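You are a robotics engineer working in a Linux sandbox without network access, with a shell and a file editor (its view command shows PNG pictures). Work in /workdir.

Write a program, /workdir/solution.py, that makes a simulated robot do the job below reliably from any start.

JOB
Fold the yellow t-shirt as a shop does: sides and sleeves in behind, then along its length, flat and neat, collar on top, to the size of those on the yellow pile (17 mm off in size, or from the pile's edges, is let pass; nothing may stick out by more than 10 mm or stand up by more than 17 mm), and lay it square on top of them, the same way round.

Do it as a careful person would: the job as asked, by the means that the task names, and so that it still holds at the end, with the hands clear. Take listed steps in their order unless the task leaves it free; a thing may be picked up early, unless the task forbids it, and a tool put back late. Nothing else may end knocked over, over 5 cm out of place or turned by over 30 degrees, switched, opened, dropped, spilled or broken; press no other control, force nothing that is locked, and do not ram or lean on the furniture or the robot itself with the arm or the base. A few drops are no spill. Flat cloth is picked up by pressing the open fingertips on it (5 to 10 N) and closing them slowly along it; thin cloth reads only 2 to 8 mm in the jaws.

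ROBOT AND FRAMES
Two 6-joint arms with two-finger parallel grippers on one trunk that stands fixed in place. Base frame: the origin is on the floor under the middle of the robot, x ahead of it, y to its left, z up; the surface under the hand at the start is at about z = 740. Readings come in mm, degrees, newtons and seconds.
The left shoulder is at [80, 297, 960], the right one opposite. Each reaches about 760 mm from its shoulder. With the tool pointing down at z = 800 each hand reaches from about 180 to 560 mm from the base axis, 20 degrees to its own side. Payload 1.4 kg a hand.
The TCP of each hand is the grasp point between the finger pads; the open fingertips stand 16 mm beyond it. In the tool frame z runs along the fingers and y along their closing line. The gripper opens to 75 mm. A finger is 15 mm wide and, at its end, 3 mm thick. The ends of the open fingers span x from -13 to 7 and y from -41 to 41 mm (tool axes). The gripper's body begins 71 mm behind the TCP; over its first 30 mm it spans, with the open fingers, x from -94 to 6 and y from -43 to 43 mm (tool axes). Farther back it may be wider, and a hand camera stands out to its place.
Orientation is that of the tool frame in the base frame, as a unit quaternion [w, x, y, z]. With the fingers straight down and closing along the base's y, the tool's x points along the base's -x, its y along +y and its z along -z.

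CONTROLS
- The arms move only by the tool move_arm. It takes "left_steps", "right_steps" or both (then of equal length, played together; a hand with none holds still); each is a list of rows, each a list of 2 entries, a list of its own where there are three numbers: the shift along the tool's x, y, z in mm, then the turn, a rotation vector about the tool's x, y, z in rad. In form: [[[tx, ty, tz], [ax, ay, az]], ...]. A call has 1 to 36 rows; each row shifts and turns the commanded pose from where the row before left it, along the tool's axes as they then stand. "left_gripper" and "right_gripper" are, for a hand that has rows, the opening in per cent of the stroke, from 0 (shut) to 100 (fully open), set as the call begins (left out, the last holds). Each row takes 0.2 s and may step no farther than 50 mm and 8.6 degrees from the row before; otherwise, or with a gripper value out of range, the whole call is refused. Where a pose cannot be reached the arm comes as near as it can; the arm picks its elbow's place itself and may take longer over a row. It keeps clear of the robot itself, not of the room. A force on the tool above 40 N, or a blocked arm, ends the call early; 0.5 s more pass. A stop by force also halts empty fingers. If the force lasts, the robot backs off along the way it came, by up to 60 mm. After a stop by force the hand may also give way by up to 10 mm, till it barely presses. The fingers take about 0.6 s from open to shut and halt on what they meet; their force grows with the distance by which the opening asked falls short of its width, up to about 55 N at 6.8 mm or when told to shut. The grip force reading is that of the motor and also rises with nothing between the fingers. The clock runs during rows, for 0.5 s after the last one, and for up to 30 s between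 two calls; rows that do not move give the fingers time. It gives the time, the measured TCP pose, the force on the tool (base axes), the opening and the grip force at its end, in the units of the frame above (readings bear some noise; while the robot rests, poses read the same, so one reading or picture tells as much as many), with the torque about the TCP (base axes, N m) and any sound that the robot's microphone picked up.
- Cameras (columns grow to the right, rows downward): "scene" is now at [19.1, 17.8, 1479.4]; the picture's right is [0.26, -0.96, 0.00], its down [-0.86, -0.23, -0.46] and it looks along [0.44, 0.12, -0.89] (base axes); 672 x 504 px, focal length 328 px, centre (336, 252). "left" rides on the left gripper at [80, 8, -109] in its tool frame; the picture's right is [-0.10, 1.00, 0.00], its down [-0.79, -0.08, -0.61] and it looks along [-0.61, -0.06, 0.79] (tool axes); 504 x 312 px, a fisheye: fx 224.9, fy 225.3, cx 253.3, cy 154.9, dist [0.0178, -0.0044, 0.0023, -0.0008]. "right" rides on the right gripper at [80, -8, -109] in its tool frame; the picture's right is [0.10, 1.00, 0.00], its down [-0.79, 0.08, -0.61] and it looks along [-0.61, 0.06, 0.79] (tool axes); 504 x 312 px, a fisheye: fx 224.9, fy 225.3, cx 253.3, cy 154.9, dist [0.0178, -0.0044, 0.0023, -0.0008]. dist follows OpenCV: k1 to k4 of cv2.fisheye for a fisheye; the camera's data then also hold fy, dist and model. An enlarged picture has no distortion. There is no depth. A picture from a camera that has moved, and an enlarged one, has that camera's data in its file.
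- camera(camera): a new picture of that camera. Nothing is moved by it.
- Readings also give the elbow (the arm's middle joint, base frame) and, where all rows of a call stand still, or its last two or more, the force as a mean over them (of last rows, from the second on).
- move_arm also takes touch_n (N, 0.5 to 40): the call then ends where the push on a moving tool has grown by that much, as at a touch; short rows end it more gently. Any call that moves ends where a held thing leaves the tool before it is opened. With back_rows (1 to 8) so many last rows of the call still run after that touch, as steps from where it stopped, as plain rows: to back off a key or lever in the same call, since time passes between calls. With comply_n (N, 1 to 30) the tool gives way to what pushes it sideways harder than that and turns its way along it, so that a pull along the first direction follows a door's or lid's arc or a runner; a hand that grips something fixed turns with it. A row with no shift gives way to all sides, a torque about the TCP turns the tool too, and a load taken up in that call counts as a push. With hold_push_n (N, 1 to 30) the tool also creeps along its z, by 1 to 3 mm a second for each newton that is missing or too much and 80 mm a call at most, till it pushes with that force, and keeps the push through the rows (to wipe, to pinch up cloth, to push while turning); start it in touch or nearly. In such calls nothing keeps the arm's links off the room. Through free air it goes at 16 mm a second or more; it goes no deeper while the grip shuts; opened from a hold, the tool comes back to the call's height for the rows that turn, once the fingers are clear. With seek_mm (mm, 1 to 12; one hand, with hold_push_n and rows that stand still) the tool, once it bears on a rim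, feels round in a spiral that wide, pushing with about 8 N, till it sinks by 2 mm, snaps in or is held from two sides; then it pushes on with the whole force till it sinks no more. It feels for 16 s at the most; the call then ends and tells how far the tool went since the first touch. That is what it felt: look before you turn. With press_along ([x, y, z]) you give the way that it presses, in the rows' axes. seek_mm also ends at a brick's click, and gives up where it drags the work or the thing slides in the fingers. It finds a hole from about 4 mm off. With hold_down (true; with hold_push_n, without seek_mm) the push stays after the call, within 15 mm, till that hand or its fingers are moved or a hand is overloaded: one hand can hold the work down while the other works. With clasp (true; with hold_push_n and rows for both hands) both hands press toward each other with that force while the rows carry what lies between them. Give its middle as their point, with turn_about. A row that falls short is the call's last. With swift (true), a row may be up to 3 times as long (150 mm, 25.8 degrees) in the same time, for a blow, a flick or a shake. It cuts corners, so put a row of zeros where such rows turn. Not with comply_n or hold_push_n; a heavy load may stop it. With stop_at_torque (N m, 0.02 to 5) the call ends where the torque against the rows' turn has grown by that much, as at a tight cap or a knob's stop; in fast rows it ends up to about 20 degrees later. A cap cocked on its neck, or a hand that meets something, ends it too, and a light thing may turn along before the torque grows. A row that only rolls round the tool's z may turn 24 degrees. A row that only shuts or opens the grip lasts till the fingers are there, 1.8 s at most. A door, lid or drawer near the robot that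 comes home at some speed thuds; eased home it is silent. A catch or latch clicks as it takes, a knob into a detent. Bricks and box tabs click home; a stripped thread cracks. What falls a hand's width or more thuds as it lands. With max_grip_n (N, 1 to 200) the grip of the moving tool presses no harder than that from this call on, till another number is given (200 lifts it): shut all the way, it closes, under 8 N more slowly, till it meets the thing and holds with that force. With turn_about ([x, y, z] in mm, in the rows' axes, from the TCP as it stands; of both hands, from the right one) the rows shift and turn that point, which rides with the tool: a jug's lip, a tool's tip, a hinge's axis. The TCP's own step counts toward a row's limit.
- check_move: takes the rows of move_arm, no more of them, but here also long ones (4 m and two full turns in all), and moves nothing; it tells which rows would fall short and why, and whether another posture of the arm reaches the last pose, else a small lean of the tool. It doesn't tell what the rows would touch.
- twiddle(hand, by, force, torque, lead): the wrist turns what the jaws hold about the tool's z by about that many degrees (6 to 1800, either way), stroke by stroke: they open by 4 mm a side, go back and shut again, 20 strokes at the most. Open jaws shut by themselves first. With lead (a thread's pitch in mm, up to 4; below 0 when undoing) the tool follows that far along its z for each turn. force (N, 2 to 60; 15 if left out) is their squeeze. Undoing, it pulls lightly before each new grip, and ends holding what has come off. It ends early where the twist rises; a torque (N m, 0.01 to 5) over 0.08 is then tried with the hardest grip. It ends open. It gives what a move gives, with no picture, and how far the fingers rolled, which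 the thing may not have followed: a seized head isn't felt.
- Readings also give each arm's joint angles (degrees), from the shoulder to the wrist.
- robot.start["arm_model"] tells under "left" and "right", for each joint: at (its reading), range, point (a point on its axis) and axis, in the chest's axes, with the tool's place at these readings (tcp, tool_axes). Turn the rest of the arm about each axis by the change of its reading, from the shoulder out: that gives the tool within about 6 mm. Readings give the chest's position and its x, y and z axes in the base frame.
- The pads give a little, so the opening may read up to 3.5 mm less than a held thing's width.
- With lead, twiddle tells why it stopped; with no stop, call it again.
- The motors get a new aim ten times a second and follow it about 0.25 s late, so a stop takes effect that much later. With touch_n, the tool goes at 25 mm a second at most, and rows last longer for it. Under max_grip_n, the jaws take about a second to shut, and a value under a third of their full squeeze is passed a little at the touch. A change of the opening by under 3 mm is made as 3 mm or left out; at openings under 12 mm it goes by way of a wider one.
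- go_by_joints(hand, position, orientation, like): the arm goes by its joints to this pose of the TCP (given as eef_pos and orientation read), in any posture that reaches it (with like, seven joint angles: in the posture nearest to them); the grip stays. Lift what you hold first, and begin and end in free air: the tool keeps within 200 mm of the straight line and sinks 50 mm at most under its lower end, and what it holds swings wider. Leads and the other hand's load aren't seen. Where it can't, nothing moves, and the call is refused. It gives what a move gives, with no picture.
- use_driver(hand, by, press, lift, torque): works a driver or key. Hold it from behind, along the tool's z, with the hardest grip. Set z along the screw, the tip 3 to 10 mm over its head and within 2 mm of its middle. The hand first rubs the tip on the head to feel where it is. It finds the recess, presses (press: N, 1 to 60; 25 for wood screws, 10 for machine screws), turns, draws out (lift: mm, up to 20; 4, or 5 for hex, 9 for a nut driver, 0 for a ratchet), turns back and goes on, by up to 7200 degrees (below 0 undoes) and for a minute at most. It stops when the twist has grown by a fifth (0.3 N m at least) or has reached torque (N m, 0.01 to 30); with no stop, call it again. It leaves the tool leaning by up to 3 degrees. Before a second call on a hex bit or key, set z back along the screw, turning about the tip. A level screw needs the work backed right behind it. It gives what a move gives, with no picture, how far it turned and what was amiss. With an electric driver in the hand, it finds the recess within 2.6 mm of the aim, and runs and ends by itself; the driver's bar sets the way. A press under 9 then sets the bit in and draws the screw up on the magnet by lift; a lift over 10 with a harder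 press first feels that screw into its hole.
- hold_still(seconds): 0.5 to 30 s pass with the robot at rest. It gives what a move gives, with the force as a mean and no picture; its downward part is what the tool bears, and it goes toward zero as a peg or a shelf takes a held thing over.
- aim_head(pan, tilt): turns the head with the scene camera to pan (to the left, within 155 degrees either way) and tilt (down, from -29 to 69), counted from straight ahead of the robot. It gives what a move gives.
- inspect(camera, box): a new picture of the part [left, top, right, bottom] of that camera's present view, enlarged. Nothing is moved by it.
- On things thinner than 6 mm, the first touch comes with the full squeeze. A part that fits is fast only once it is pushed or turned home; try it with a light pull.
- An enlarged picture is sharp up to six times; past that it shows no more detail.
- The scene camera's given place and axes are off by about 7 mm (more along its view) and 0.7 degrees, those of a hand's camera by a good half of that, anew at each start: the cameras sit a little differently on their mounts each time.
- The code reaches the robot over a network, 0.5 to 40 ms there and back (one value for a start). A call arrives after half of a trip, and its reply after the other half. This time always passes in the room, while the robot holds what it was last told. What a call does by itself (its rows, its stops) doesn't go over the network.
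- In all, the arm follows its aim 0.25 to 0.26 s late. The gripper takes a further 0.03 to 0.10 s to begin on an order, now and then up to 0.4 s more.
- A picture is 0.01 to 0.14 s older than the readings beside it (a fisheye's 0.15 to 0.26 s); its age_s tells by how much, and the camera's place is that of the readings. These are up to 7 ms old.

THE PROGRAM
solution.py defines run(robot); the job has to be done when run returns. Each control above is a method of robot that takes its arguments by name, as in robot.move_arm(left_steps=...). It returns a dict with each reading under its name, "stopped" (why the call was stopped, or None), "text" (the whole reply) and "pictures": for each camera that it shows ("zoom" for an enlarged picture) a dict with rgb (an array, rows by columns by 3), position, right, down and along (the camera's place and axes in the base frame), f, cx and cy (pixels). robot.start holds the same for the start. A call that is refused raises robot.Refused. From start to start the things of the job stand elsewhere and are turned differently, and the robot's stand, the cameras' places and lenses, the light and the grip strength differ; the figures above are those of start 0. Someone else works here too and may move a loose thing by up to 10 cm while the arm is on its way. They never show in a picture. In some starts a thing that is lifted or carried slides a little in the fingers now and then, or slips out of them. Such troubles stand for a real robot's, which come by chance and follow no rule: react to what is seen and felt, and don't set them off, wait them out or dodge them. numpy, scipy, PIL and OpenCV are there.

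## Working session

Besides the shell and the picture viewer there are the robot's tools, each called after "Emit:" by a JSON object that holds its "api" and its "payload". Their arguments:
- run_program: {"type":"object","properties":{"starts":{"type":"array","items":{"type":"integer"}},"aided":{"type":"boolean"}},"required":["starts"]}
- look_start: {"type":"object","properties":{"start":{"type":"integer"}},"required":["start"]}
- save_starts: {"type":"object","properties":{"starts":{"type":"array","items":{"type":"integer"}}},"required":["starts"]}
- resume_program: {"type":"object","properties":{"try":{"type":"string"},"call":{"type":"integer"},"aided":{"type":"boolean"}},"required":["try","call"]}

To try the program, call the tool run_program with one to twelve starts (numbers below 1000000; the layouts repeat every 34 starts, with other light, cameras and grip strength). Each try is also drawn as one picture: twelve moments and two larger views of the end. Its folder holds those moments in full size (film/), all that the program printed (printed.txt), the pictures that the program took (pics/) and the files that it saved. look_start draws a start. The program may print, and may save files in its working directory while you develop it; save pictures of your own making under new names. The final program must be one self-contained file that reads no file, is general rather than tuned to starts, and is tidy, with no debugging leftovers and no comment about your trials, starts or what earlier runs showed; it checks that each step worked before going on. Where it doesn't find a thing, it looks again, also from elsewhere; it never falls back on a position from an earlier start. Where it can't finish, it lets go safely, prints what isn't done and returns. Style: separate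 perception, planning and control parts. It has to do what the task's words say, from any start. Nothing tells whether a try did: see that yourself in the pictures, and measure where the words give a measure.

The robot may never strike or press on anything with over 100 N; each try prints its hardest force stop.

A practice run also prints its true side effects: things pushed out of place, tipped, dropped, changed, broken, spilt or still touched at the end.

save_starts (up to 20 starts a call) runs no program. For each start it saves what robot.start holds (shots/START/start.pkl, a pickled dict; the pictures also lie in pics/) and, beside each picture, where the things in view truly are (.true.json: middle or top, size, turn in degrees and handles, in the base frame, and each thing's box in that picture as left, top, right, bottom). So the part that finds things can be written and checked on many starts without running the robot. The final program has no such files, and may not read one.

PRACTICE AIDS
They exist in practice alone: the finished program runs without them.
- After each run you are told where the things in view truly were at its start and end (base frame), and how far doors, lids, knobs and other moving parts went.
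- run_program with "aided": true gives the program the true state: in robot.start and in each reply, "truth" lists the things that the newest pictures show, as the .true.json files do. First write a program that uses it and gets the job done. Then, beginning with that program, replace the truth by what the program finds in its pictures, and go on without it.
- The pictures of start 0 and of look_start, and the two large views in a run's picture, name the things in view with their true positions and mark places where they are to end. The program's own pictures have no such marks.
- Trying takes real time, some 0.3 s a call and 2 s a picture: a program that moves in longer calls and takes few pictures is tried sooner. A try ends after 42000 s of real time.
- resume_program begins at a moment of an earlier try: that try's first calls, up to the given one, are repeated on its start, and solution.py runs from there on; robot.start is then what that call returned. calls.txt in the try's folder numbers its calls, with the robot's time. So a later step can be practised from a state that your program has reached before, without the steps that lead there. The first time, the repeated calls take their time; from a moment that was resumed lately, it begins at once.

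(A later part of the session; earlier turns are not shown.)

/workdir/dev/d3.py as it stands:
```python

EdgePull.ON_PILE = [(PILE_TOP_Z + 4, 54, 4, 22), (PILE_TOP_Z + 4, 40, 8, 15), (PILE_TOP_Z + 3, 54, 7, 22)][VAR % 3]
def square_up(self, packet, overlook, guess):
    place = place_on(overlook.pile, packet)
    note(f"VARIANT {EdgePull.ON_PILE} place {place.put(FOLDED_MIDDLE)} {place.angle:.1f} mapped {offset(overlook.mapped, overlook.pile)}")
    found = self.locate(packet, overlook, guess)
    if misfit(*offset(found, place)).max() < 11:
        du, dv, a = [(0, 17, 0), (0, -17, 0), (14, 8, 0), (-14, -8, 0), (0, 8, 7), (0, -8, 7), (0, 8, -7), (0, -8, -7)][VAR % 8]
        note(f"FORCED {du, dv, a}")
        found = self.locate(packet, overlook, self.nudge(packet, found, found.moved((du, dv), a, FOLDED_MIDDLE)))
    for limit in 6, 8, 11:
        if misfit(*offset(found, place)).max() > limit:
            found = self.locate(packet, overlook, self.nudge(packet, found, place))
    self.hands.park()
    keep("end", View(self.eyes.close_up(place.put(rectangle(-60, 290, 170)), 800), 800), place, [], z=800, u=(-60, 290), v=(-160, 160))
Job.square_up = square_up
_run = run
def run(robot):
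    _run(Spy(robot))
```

View /tmp/h.png

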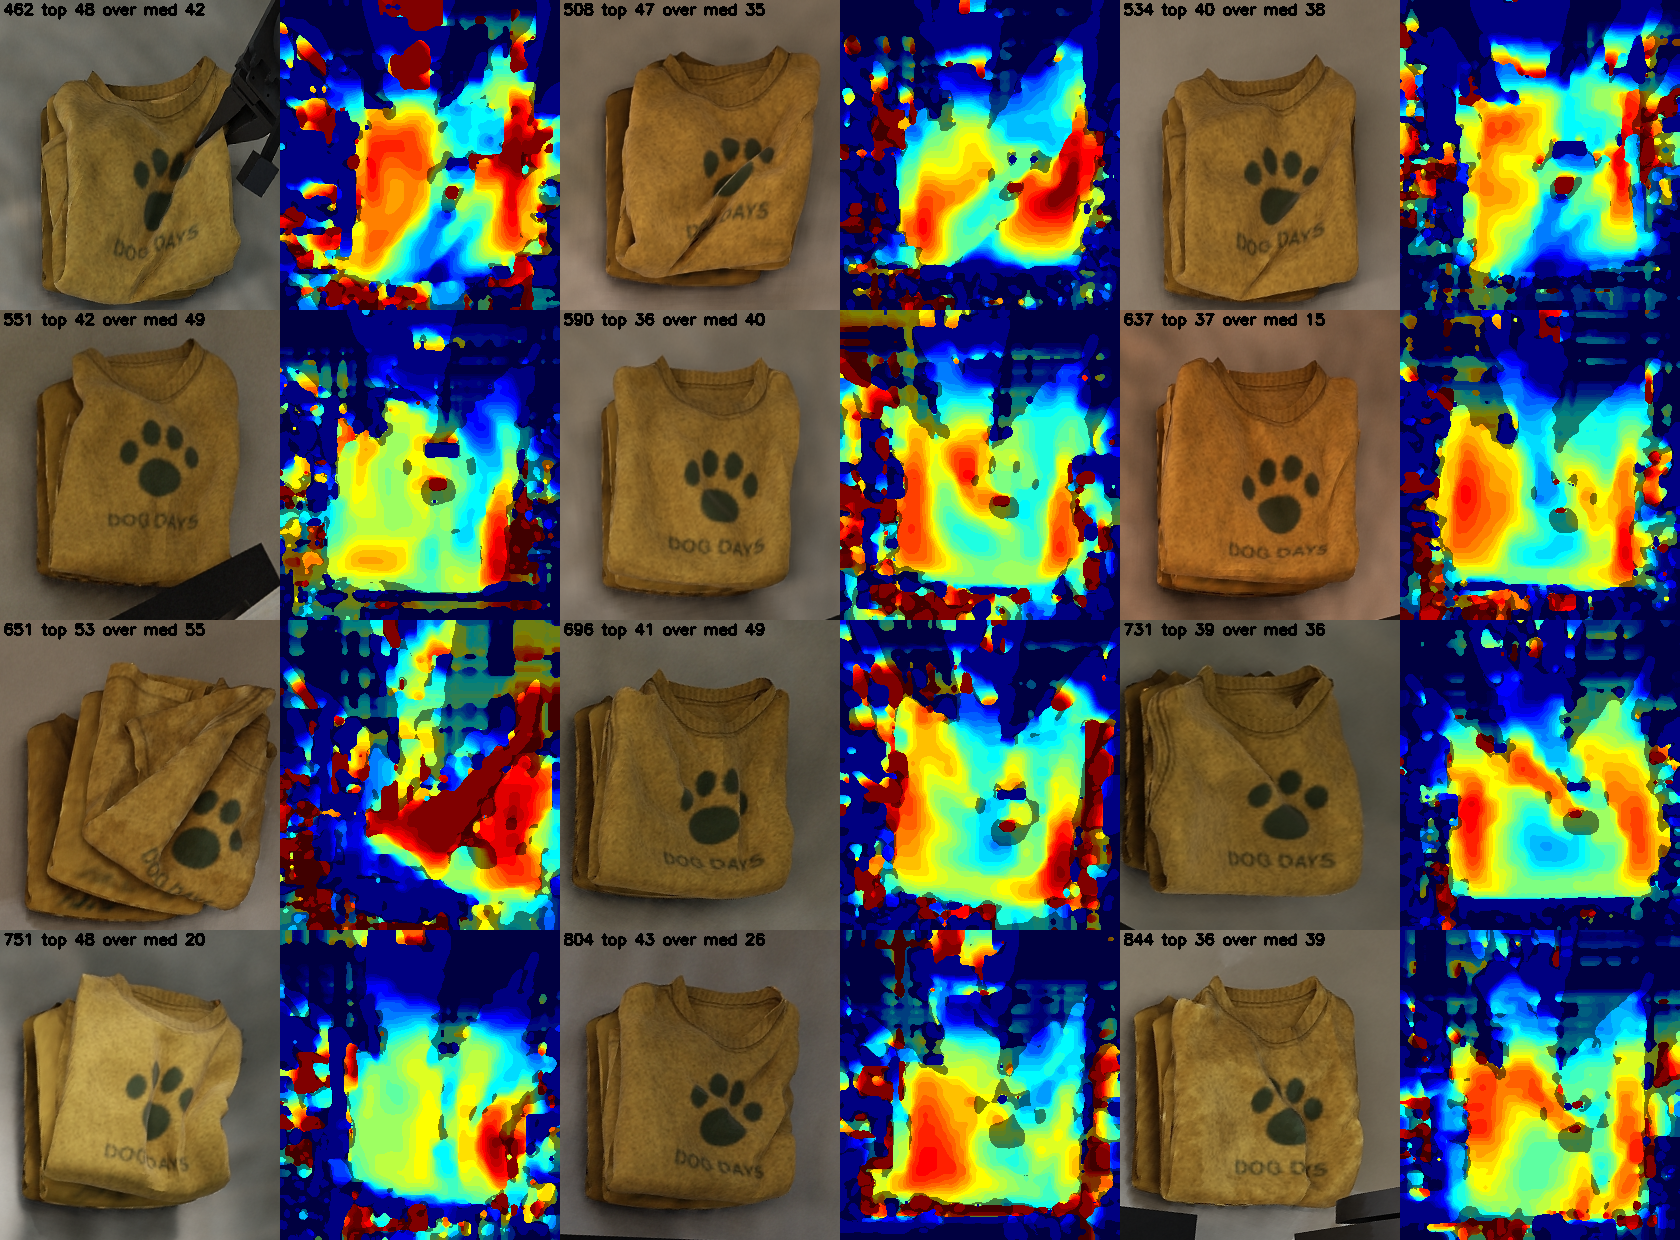

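```bash
cd /workdir/dev; wc -l f1.py f2.py f3.py f4.py f5.py dbg2.py d0.py d3.py; cat f3.py
```

```text
   651 f1.py
   202 f2.py
   504 f3.py
   477 f4.py
   180 f5.py
    62 dbg2.py
     4 d0.py
    19 d3.py
  2099 total


# ---------------------------------------------------------------- planning: the cloth

PARK = {"left": Goal(np.array([150.0, 540, 1000]), 70, 10, slack=1),
        "right": Goal(np.array([90.0, -540, 1000]), -82, 10, slack=1)}
THINNEST, THICKEST = 0.8, 13.0      # what the jaws read with cloth between them
GYRATION = 80.0                     # the folded shirt's radius of gyration


def above(xy, height):
    return np.r_[xy, TABLE_Z + height]


@dataclass
class Pinch:
    """How cloth is taken up: the open fingertips press on it at the goal, and close."""
    goal: Goal
    opening: float = 40.0
    scoop: np.ndarray = None        # how the hand shifts while they close, if it is steered then
    least: float = THINNEST         # a thinner hold lacks a layer
    deeper: tuple = (0, 0, 0)       # how the goal shifts after a miss,
    steeper: float = 0.0            # and how its tilt changes
    thick: bool = False             # the fingers come down on many layers

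    def again(self):
        return replace(self, goal=self.goal.but(self.deeper, tilt=self.goal.tilt + self.steeper),
                       opening=self.opening + 8, least=max(0.85 * self.least, THINNEST))


@dataclass
class Hold:
    """A pinch that has taken, and how the hand then stood."""
    pinch: Pinch
    stance: Goal

    @property
    def xy(self):
        return self.stance.tip[:2]

    def finger(self, side):
        """Where the left (side 1) or right (side -1) finger came down."""
        goal = self.pinch.goal
        return goal.tip[:2] + side * self.pinch.opening / 2 * direction(goal.heading + 90)


class Turn:
    """Turns the open shirt on the table, held at the ends of a diagonal, till its collar points to the right."""

    stage = OPEN
    ANGLE, HEIGHT, DIAGONAL, STEPS = -84.0, 6.0, -42.0, 6
    SPOTS = {"left": [(30, 135)], "right": [(362, -165), (325, -205), (280, -185), (230, -135)]}
    LEANS = {"left": 5, "right": 20}

    def __init__(self, shirt, pile, chains):
        self.start, self.end = shirt.frame, self._place(shirt)
        self.frames = self._frames(pile)
        self.pinches = {hand: Pinch(self._easiest_goal(shirt, hand, chains[hand])) for hand in HANDS}
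        self.away = [{hand: UP * 55 for hand in HANDS}]

    @classmethod
    def _place(cls, shirt):
        return Frame.through(OPEN_MIDDLE, (np.clip(shirt.frame.put(OPEN_MIDDLE)[0], 470, 490), 165), cls.ANGLE)

    @classmethod
    def is_needed(cls, shirt):
        off = np.linalg.norm(cls._place(shirt).put(OPEN_MIDDLE) - shirt.frame.put(OPEN_MIDDLE))
        return off > 70 or abs(shirt.frame.angle - cls.ANGLE) > 14

    def _frames(self, pile):
        """The shirt's places on its way: it is shifted mostly along the held diagonal, and keeps off the pile."""
        angles = np.linspace(self.start.angle, self.end.angle, self.STEPS + 1)
        ways = direction((angles[1:] + angles[:-1]) / 2 + self.DIAGONAL).T
        ease = [np.outer(way, way) + 0.12 * np.eye(2) for way in ways]
        rim, edge = cKDTree(along_outline(pile.put(rectangle(-6, 223, 95)), 10)), along_outline(OPEN_OUTLINE, 10)
        frames, middle = [self.start], self.start.put(OPEN_MIDDLE)
        for i, angle in enumerate(angles[1:-1]):
            middle = middle + ease[i] @ np.linalg.solve(sum(ease[i:]), self.end.put(OPEN_MIDDLE) - middle)
            places = [Frame.through(OPEN_MIDDLE, middle + (0, aside), angle) for aside in range(0, 121, 6)]
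            frames.append(next((frame for frame in places if rim.query(frame.put(edge))[0].min() > 30), places[-1]))
            middle = frames[-1].put(OPEN_MIDDLE)
        return frames + [self.end]

    def _way(self, goal):
        """The goals of a hand that starts at this one."""
        spot = self.start.local(goal.tip[:2])
        return [Goal(above(frame.put(spot), self.HEIGHT), goal.heading + frame.angle - self.start.angle, goal.lean,
                     slack=0.6 * (frame is not self.start)) for frame in self.frames]

    def _easiest_goal(self, shirt, hand, chain):
        options = []
        for spot in self.SPOTS[hand]:
            goals = [Goal(above(shirt.at(spot), 2), heading, self.LEANS[hand]) for heading in range(-100, 141, 20)]
            options.append(min(((chain.cost(self._way(goal)[::3]), goal) for goal in goals), key=lambda x: x[0]))
            note(f"  hold {hand} {spot} cost {options[-1][0]:.0f} heading {options[-1][1].heading}")
            if options[-1][0] < 25:
                break
        return min(options, key=lambda option: option[0])[1]

    def route(self, holds):
        ways = [self._way(replace(holds[hand].pinch.goal, tip=holds[hand].stance.tip)) for hand in HANDS]
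        return [dict(zip(HANDS, goals)) for goals in zip(*ways)]


class Flip:
    """Lifts the shirt by the line of its first fold and lays it on its face, so that this side falls on its back."""

    stage, end = FLAPPED, Frame.through(OPEN_MIDDLE, (530, 70), -135)
    SPOTS = {"left": (26, -96), "right": (394, -99)}
    STRETCH, LEAN = 16.0, 12.0
    LAYING = ((362, 380), (362, 352), (300, 320), (215, 240), (45, 42))      # how far short of the end, and how high

    def __init__(self, shirt):
        self.start, self.aim = shirt.frame, self.end.moved((0, -27))      # the hanging cloth lands beyond the aim
        self.pinches = {hand: Pinch(Goal(above(shirt.at(spot), 2), self.start.angle + 180, self.LEAN))
                        for hand, spot in self.SPOTS.items()}
        self.away = [{hand: np.r_[12 * self.end.v, 55] for hand in HANDS}]

    def _line(self, holds, frame, height, slack=1.0):
        """Both hands on the fold's line of a shirt in this frame, holding it taut."""
        span = np.linalg.norm(holds["left"].xy - holds["right"].xy) + self.STRETCH
        spots = {"left": (26, 92), "right": (26 + span, 96)}
        return {hand: Goal(above(frame.put(spot), height), frame.angle + 180, self.LEAN, slack=slack)
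                for hand, spot in spots.items()}

    def rise(self, holds):
        low, top = self.start.moved((0, -152)), self.aim.moved((0, -self.LAYING[0][0]))
        route = [{hand: hold.pinch.goal.but(np.r_[20 * self.start.v, 60], slack=0.5) for hand, hold in holds.items()}]
        for shift, turn, height in (0.15, 0.1, 190), (0.5, 0.5, 310), (1, 1, self.LAYING[0][1]):
            middle = (1 - shift) * low.put(OPEN_MIDDLE) + shift * top.put(OPEN_MIDDLE)
            frame = Frame.through(OPEN_MIDDLE, middle, (1 - turn) * low.angle + turn * top.angle)
            route.append(self._line(holds, frame, height))
        return route

    def descent(self, holds):
        route = [self._line(holds, self.aim.moved((0, -short)), height) for short, height in self.LAYING[1:]]
        return route + [self._line(holds, self.aim, 14, 0.5)]


class SideFold:
    """Folds the second side and its sleeve over the shirt's back, to the width of the pile."""

    stage = STRIP
    WIDTHS, LENGTH = (184, 188), 400      # at the hem, and this far from it
    RIM = {"left": (16, -164.5), "right": (322, -251)}      # the hem's corner and the sleeve's end
    INSIDE, OPENING = 28.0, 42.0
    DROPS = {"left": 24.0, "right": 50.0}      # the heights at which they are let go
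    RELEASE = {"left": 50.0, "right": 68.0}

    def __init__(self, shirt):
        self.start = start = shirt.frame
        self.far_edge = shirt.side_edge(start, 1, (10, self.LENGTH))
        u = np.array([0, self.LENGTH])
        hem, chest = start.at(u, np.polyval(line_fit(*self.far_edge), u) - self.WIDTHS)
        self.line = Frame(hem, start.angle + wrap(bearing(chest - hem) - start.angle))
        self.end = self.line.moved((0, FOLDED_WIDTH / 2))
        tips = {hand: above(shirt.at(spot) + (self.INSIDE - self.OPENING / 2) * start.v, 2)
                for hand, spot in self.RIM.items()}
        self.pinches = {
            "left": Pinch(Goal(tips["left"], start.angle + 180, 8), self.OPENING, deeper=np.r_[4 * start.v, 0]),
            "right": Pinch(Goal(tips["right"], start.angle + 180, 8, -2.5), self.OPENING, least=1.85,
                           deeper=np.r_[10 * start.v, 0])}
        self.away = [{hand: np.r_[12 * start.v, 50] for hand in HANDS}]

    def _drawn_by(self, now, u):
        """How far closing the fingers has drawn the shirt toward them."""
        along, edge = now.side_edge(self.start, 1, (10, self.LENGTH))
        change = edge - np.interp(along, *self.far_edge)
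        sound = np.abs(change) < 40
        note(f"  far edge moved {change[::43]}")
        return np.clip(np.polyval(line_fit(along[sound], change[sound]), u), -28, 5) if sound.sum() > 200 else 0.0

    def _arc(self, hold, drop, now):
        u, v = self.line.local(hold.finger(-1))
        radius, drawn = max(-v, 35), self._drawn_by(now, u)
        for share in 0.14, 0.32, 0.52, 0.72, 0.88, 1:
            angle = share * (np.pi - np.arcsin((drop - 18) / radius))
            height = 8 + 10 * share + (0.8 + 0.2 * share ** 3) * radius * np.sin(angle)
            height = max(height, drop + 5) if 0.5 < share < 1 else height
            across = drawn - radius * np.cos(angle) - 3 * share - (self.OPENING / 2 + drawn) * (1 - share) ** 3
            yield replace(hold.pinch.goal, tip=above(self.line.at(u, across), height), tilt=0, slack=0.4)

    def route(self, holds, now):
        arcs = [self._arc(holds[hand], self.DROPS[hand], now) for hand in HANDS]
        return [dict(zip(HANDS, goals)) for goals in zip(*arcs)]


class LengthFold:
    """Lifts the collar end by the shoulders, draws the shirt to where there is room, and lays it over on the hem."""

    stage = PACKET
    LENGTH, DROP, RELEASE = 238.0, 55.0, 68.0      # the length along the cloth, which the bend shortens
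    INSIDE, OPENING = 42.0, 54.0
    DRAWN_TO, TRAIL = np.array([220.0, -50.0]), 240.0

    def __init__(self, strip):
        self.start, self.fold = strip.frame, strip.length - self.LENGTH
        self.end = self._folded(self.start)
        self.across, self.pinches, self.held = {}, {}, {}
        stances = {"left": (4, 33, 6, TABLE_Z), "right": (3, 25, -3, TABLE_Z + 36)}
        for hand, (height, lean, tilt, floor) in stances.items():
            side = -SIDE[hand]
            self.across[hand] = v = np.median(strip.sides[side][1][-35:-5]) - 17.5 * side
            tip = above(self.start.at(np.interp(v, *strip.collar_end) - self.INSIDE + self.OPENING / 2, v), height)
            self.pinches[hand] = Pinch(Goal(tip, wrap(self.start.angle - 90 * side), lean, tilt, 0.02, floor), self.OPENING,
                                       scoop=np.r_[-14 * self.start.u, -2] * (hand == "left"),
                                       deeper=np.r_[-5 * self.start.u - 4 * side * self.start.v, 0])

    def _folded(self, hem):
        return Frame(hem.at(self.fold, 0), wrap(hem.angle + 180))

    @property
    def away(self):
        return [{hand: np.r_[10 * self.end.u + 12 * SIDE[hand] * self.end.v, 45] for hand in HANDS}]

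    def _pair(self, frame, u, height, rise, spread=4.0, tilt=0.0):
        """Both hands on the collar end, which is at u in the frame and points up at the angle `rise`."""
        goals, middle = {}, np.mean(list(self.held.values()))
        for hand, pinch in self.pinches.items():
            ahead, up = (self.held[hand] - middle) * direction(rise)
            tip = above(frame.at(u + ahead, self.across[hand] - SIDE[hand] * spread), height + up)
            goals[hand] = replace(pinch.goal, tip=tip, heading=pinch.goal.heading + wrap(frame.angle - self.start.angle),
                                  tilt=tilt * SIDE[hand], slack=0.3)
        return goals

    def draw(self, holds):
        """The route to where there is room, and the frame in which the hem's half is then expected."""
        self.held = {hand: self.start.local(hold.finger(SIDE[hand]))[0] + 15 * (hand == "left")
                     for hand, hold in holds.items()}
        held = np.mean(list(self.held.values()))
        route = [self._pair(self.start, held + 20, 30, 10, 1, 3), self._pair(self.start, held + 34, 150, 40, tilt=3)]
        lifted = self.start.at(held + 34, 0)
        way = self.DRAWN_TO - lifted
        off = np.radians(wrap(self.start.angle - bearing(way)))
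        for share in 0.33, 0.67, 1:
            swing = 2 * np.arctan(np.tan(off / 2) * np.exp(-share * np.linalg.norm(way) / self.TRAIL)) - off
            frame = Frame(lifted + share * way, self.start.angle + np.degrees(swing))
            route.append(self._pair(frame, 0, 150 + 35 * share, 50, tilt=3))
        return route, frame.moved((95 - held, 0))

    def lay(self, hem):
        """The route that lays the collar end over on the hem's half, which lies in this frame."""
        self.end = self._folded(hem)
        radius = np.mean(list(self.held.values())) - self.fold
        last = np.sqrt(radius ** 2 - (self.DROP - 25) ** 2)
        steps = ((hem.local(self.DRAWN_TO)[0] - self.fold - 12, 184, 60), (40, 178, 85), (-40, 165, 110),
                 (-0.62 * radius, 125, 135), (-0.9 * last, 80, 160), (-last, self.DROP, 180))
        return [self._pair(hem, self.fold + u, height, rise) for u, height, rise in steps]


class EdgePull:
    """Pulls the folded shirt with the right hand, which holds all layers of its left (1) or right (-1) side."""

    stage = PACKET
    OUTSIDE, RELEASE = 11.0, 30.0
    ON_TABLE, ON_PILE = (TABLE_Z, 54, 14, 14), (PILE_TOP_Z + 4, 54, 4, 22)      # ground, opening, tilt, scoop

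    def __init__(self, packet, start, end, side, at, on_pile):
        """One finger comes down on the cloth; the other, beside it and lower, slides under it as the jaws close."""
        self.start, self.end, self.side = start, end, side
        self.ground, opening, tilt, scoop = self.ON_PILE if on_pile else self.ON_TABLE
        inside, rise = opening / 2 * direction(tilt)[0] - self.OUTSIDE, (opening / 2 + 3) * direction(tilt)[1]
        tip = np.r_[start.at(at, packet.side_at(side, at) - side * inside), self.ground + rise]
        self.pinches = {"right": Pinch(Goal(tip, start.angle, 10, -side * tilt, floor=self.ground + 36), opening,
                                       scoop=np.r_[-side * scoop * start.v, 0.7 * (2 - rise)], least=4.4,
                                       deeper=np.r_[5 * side * start.v, 0], steeper=-3 * side, thick=True)}
        self.away = [{"right": np.r_[side * out * end.v, up]} for out, up in ((10, 25), (48, 80))]

    def _holding(self, hold, xy, z, angle, tilt):
        """The hand's goal while the held edge runs at this angle."""
        heading = hold.stance.heading + angle - self.start.angle
        return {"right": Goal(np.r_[xy, z], heading, hold.stance.lean, -self.side * tilt, floor=self.ground + 16, firm=1)}


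def arc_frame(start, end, share):
    """The frame that far along the one steady curve which leads from start to end."""
    turn, chord = wrap(end.angle - start.angle), end.origin - start.origin
    length = share * np.linalg.norm(chord) * np.sinc(share * turn / 360) / np.sinc(turn / 360)
    return Frame(start.origin + length * direction(bearing(chord) + turn * (share - 1) / 2), start.angle + share * turn)


class Slide(EdgePull):
    """Pulls the folded shirt along one steady curve, low over the table or the pile."""

    def __init__(self, packet, start, end, side, at, on_pile):
        super().__init__(packet, start, end, side, at, on_pile)
        self.lift, self.tilt, self.step = (10, 10, 10) if on_pile else (21, 18, 24)

    def route(self, hold):
        grip, z = self.start.local(hold.xy), hold.stance.tip[2] + self.lift
        count = int(np.linalg.norm(self.end.put(grip) - hold.xy) / self.step) + 1
        frames = [arc_frame(self.start, self.end, share) for share in np.linspace(0, 1, count + 1)]
        heights = [z] * count + [min(z, hold.stance.tip[2] + 13)]
        return [self._holding(hold, frame.put(grip), height, frame.angle, self.tilt) for frame, height in zip(frames, heights)]


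@dataclass
class Corner:
    """A corner on the folded shirt's right side to tow it by; all in the shirt's frame."""
    grip: tuple         # where it is held
    sag: tuple          # the hanging cloth comes to lie as if it were held this far from there
    tail: tuple         # the corner across from it
    aside: tuple        # how far from its place the shirt is towed, to be pulled smooth by the other corner
    parallax: tuple     # how far the print of the held shirt seems to lie off
    sense: int          # -1 mirrors the ways
    cost: float

    def near_tail(self, u, v):
        return (np.abs(u - self.tail[0]) < 75) & (v > 10)


FOLD_CORNER = Corner((50, -70), (-17, 9), (200, 68), (0, 0), (5, 1.5), 1, 0)
COLLAR_CORNER = Corner((158, -68), (12, -14), (25, 68), (12, 12), (-3, -12), -1, 8)


class Steering:
    """Finds the hand's path onto the pile along which the tail, following like a trailer, comes to its place too."""

    HEIGHTS = (14, 26, 40, 58, 280, 330, 410), (58, 76, 96, 100, 100, 76, 24)      # by the distance left
    SHARES = np.linspace(0, 1, 25)
    BOWS = np.array([(a, b) for a in np.arange(-150, 151, 15.0) for b in np.arange(-180, 91, 10.0)])

    def __init__(self, end, corner, grip, base):
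        grip = np.add(grip, corner.sag)
        self.goal, self.tail_goal, self.sense, self.base = end.put(grip), end.put(corner.tail), corner.sense, base
        self.length, self.diagonal = np.linalg.norm(corner.tail - grip), bearing(corner.tail - grip)
        self.back = direction(end.angle + self.diagonal)

    def left(self, hand):
        return np.linalg.norm(hand - self.goal, axis=-1)

    def trail(self, paths, tail, drift=1):
        """Where the tail is at each point of the hand's paths. The lifted corner makes it drift to one side."""
        tails, left = [np.broadcast_to(tail, paths[:, 0].shape)], self.left(paths[:, 1:])
        rise = np.interp(left, *self.HEIGHTS) - np.interp(left, (15, 190), (52, -18))
        reaches = np.sqrt(self.length ** 2 - rise ** 2)
        steps = np.linalg.norm(np.diff(paths, axis=1), axis=2)
        turns = drift * self.sense * np.interp(left, (170, 210), (-2.5, -12)) * steps / reaches
        for hand, reach, turn in zip(paths.swapaxes(0, 1)[1:], reaches.T, turns.T):
            way = tails[-1] - hand
            tails.append(hand + (np.minimum(reach, np.linalg.norm(way, axis=1)) * direction(bearing(way) + turn)).T)
        return np.stack(tails, 1)

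    def steer(self, hand, tail):
        """The best of many bowed paths, and its cost. A pull too far off the diagonal would crease the shirt."""
        s, chord = self.SHARES[:, None], self.goal - hand
        bows = self.BOWS * min(np.linalg.norm(chord) / 250, 1) ** 0.5
        offsets = 3 * s * (1 - s) * (bows[:, None, :1] * (1 - s) + bows[:, None, 1:] * s)
        paths = hand + s * chord + offsets * direction(bearing(chord) - 90 * self.sense)
        tails, steps = self.trail(paths, tail), np.diff(paths, axis=1)
        slip = self.sense * wrap(bearing(steps) - bearing(paths - tails)[:, :-1])
        allowed = np.interp(self.left(paths[:, 1:]), (10, 50), (5, 30))
        strain = ((slip + 8) / 22) ** 2 + ((slip - np.clip(slip, -60, allowed)) / 6) ** 2
        overreach = np.maximum(np.linalg.norm(paths - self.base, axis=2).max(1) - 575, 0)
        miss = (tails[:, -1] - self.tail_goal) @ (self.back[::-1] * (-1, 1))
        costs = (miss / 3.5) ** 2 + (strain * np.linalg.norm(steps, axis=2)).sum(1) / 150 + (overreach / 8) ** 2
        probe(self, miss=miss[costs.argmin()], slip=slip[costs.argmin(), ::4], bows=bows[costs.argmin()], over=overreach[costs.argmin()])
        return paths[costs.argmin()], float(costs.min())


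class Tow(EdgePull):
    """Draws the folded shirt onto the pile by a corner, lifted high enough not to push the pile along."""

    LOOKS, LAST = (210, 165, 125, 90), (58, 40, 26, 14)      # distances left: for looks at the tail, and at the end

    def __init__(self, packet, start, place, corner, base, on_pile):
        super().__init__(packet, start, place.moved(corner.aside), -1, corner.grip[0], on_pile)
        self.corner, self.base = corner, base
        self.hold, self.steering, self.angle = None, None, start.angle

    def _goal(self, xy, height):
        return self._holding(self.hold, xy, TABLE_Z + height, self.angle, np.interp(height, (24, 58), (18, 24)))

    def begin(self, hold):
        """The route that lifts the corner, and the distances left at which the legs of the tow end."""
        self.hold, grip = hold, self.start.local(hold.xy)
        self.steering = Steering(self.end, self.corner, grip, self.base)
        hand = self.start.put(grip + self.corner.sag)
        left = self.steering.left(hand)
        heights = hold.stance.tip[2] - TABLE_Z + 15, np.interp(left, *Steering.HEIGHTS)
        note(f"  tow grip {grip} left {left:.0f} turn {self.end.angle - self.start.angle:.0f} clamp {hold.stance.heading - self.start.angle:.0f} {hold.stance.lean:.0f}")
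        onward = hand + 8 * direction(self.start.angle + self.steering.diagonal + 180)
        return ([self._goal(hand, heights[0]), self._goal(onward, max(heights))],
                [look for look in self.LOOKS if look < left - 30] + [self.LAST[-1]])

    def leg(self, hand, shirt, until):
        """The route till this distance is left, and the frame in which the tail is then expected."""
        steering, tail = self.steering, shirt.put(self.corner.tail)
        path, cost = steering.steer(hand, tail)
        note(f"  leg to {until} hand {self.end.local(hand) - self.end.local(steering.goal)} tail {self.end.local(tail) - self.corner.tail} dist {np.linalg.norm(tail - hand):.0f} cost {cost:.1f} {steering.probe}")
        left = np.minimum.accumulate(steering.left(path))
        tails = steering.trail(path[None], tail)[0]
        swing = np.unwrap(bearing(steering.trail(path[None], tail, drift=0)[0] - path), period=360)
        swing -= swing[0]
        angles = self.angle + swing + steering.SHARES * wrap(self.end.angle - self.angle - swing[-1])
        first = max(until, self.LAST[0])
        marks = np.r_[np.linspace(left[0], first, int(max(left[0] - first, 0) / 24) + 2)[1:], self.LAST[1:]]
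        route = []
        for mark in marks[(marks >= until) & (marks < max(left[0], until + 1))]:
            *points, self.angle = (np.interp(-mark, -left, values) for values in (*path.T, *tails.T, angles))
            hand, tail = np.reshape(points, (2, 2))
            route.append(self._goal(hand, np.interp(mark, *Steering.HEIGHTS)))
        angle = self.angle + wrap(bearing(tail - hand) - steering.diagonal - self.angle)
        return route, Frame.through(self.corner.tail, tail, angle)

    def lying(self, hand):
        """The shirt's frame if it was let go with the hand here."""
        return Frame.through(self.corner.grip, hand, self.angle)

    def finish(self, hand, printed):
        """The last pull along the diagonal, by what the print (if it was seen) shows to be missing."""
        way = -direction(self.steering.diagonal)
        off = offset(printed, self.end)[0] - self.corner.parallax if printed else -self.LAST[-1] * way
        length = np.clip(-(off * way) @ (2, 1) / (way ** 2 @ (2, 1)), 0, 35)
        note(f"  finish off {off} pull {length:.0f}")
        return [self._goal(hand + length * rotated(way, self.end.angle), Steering.HEIGHTS[1][0])]


def gap_between(a, b):
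    """The room between two folded shirts, below zero where they overlap."""
    rim = a.put(along_outline(PACKET.outline, 10))
    beyond = np.abs(b.local(rim) - FOLDED_MIDDLE) - (FOLDED_LENGTH / 2, FOLDED_WIDTH / 2)
    return np.where(beyond.max(1) < 0, beyond.max(1), np.linalg.norm(np.maximum(beyond, 0), axis=1)).min()


def pull_point(start, end, v=-55.0):
    """Where along the line v the folded shirt has to be pulled to follow the steady curve from start to end."""
    turn, chord = wrap(end.angle - start.angle), end.put(FOLDED_MIDDLE) - start.put(FOLDED_MIDDLE)
    ahead, aside = direction(bearing(chord) - start.angle - turn / 2)
    lever = GYRATION ** 2 * np.radians(turn) / (np.linalg.norm(chord) + 1e-6)
    return FOLDED_MIDDLE[0] + lever * aside + (v + lever * ahead) * ahead / min(aside, -0.05)


def tow_starts(start, place, corner, goal):
    """Frames close beside the pile that the folded shirt can be slid to; `goal` is where the corner has to go."""
    for turn in range(-10, 71, 10):
        for way in range(-60, 11, 7):
            for distance in range(200, 400, 10):
                frame = Frame.through(corner.grip, goal + distance * direction(place.angle + 90 + corner.sense * way),
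                                      place.angle + corner.sense * turn)
                passing = (gap_between(arc_frame(start, frame, share), place) > 14 for share in (0.7, 0.8, 0.9))
                if gap_between(frame, place) > 22 and all(passing):
                    yield frame
                    break


def plan_approach(packet, place, base, eagerness):
    """The tow to this place on the pile, or the slide that has to come before it. Eagerness counts for the tow."""
    options, start = [], packet.frame
    for corner in FOLD_CORNER, COLLAR_CORNER:
        steering = Steering(place.moved(corner.aside), corner, corner.grip, base)

        def tow_cost(frame):
            return corner.cost + steering.steer(frame.put(corner.grip), frame.put(corner.tail))[1]

        options.append((tow_cost(start) - eagerness, Tow(packet, start, place, corner, base, False)))
        note(f"  direct {corner.sense} {options[-1][0]:.1f}")
        for frame in tow_starts(start, place, corner, steering.goal):
            wanted = pull_point(start, frame)
            at = np.clip(wanted, 45, 160)
            overreach = max(np.linalg.norm(frame.at(at, -55) - base) - 575, 0)
            near_robot = max(230 - frame.put(PACKET.outline)[:, 0].min(), 0)
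            cost = tow_cost(frame) + (overreach / 12) ** 2 + near_robot / 10 + min(abs(wanted - at) / 15, 4)
            options.append((cost, Slide(packet, start, frame, -1, at, False)))
            probe(options[-1][1], corner=corner.sense, at=at, cost=cost, **steering.probe)
    return min(options, key=lambda option: option[0])[1]


def misfit(shift, turn):
    """How far the folded shirt's ends and sides lie from the pile's, if it is off by this shift and turn."""
    return np.abs(shift) + 0.45 * np.multiply.outer(np.abs(np.radians(turn)), (FOLDED_WIDTH, FOLDED_LENGTH))


def offset(frame, place):
    """The shift of the folded shirt's middle from its place, and its turn."""
    return place.local(frame.put(FOLDED_MIDDLE)) - FOLDED_MIDDLE, wrap(frame.angle - place.angle)


def plan_nudge(packet, start, place, give=5.0):
    """The short slide on the pile that best squares the shirt up. The held edge gives before the rest follows."""
    (shift, turn), lengths, options = offset(start, place), np.arange(0, 61.0), []
    for side in 1, -1:
        for at in range(50, 171, 5):
            lever = np.array([at - FOLDED_MIDDLE[0], 60 * side])
            for slant in np.linspace(0, 1, 6):
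                way = direction(90 * side + slant * wrap(bearing(lever) - 90 * side))
                spin = np.degrees(lever[0] * way[1] - lever[1] * way[0]) / GYRATION ** 2
                costs = np.linalg.norm(misfit(shift + lengths[:, None] * way, turn + spin * lengths), 4, axis=1)
                best = (costs + 0.03 * lengths).argmin()
                end = start.moved((lengths[best] + give) * way, lengths[best] * spin, FOLDED_MIDDLE)
                options.append((costs[best] + 0.03 * lengths[best], end, side, at))
    return Slide(packet, start, *min(options, key=lambda option: option[0])[1:], True)


def place_on(pile, packet):
    """The frame in which the folded shirt lies square on the pile."""
    return Frame.through((packet.length / 2, 0), pile.put(PILE_MIDDLE), pile.angle)


def plan_overlook(pile, chain):
    """The goal from which the right hand's camera sees all of the pile between the open fingers."""
    goal = Goal(np.r_[pile.at(65, -18), PILE_TOP_Z + 185], pile.angle, -10, slack=0.3)
    lean = chain.goal(chain.solve(goal)[0], goal).lean
    return goal.but(np.r_[-np.clip(3 * (lean - goal.lean), 0, 70) * pile.u, 0])
```

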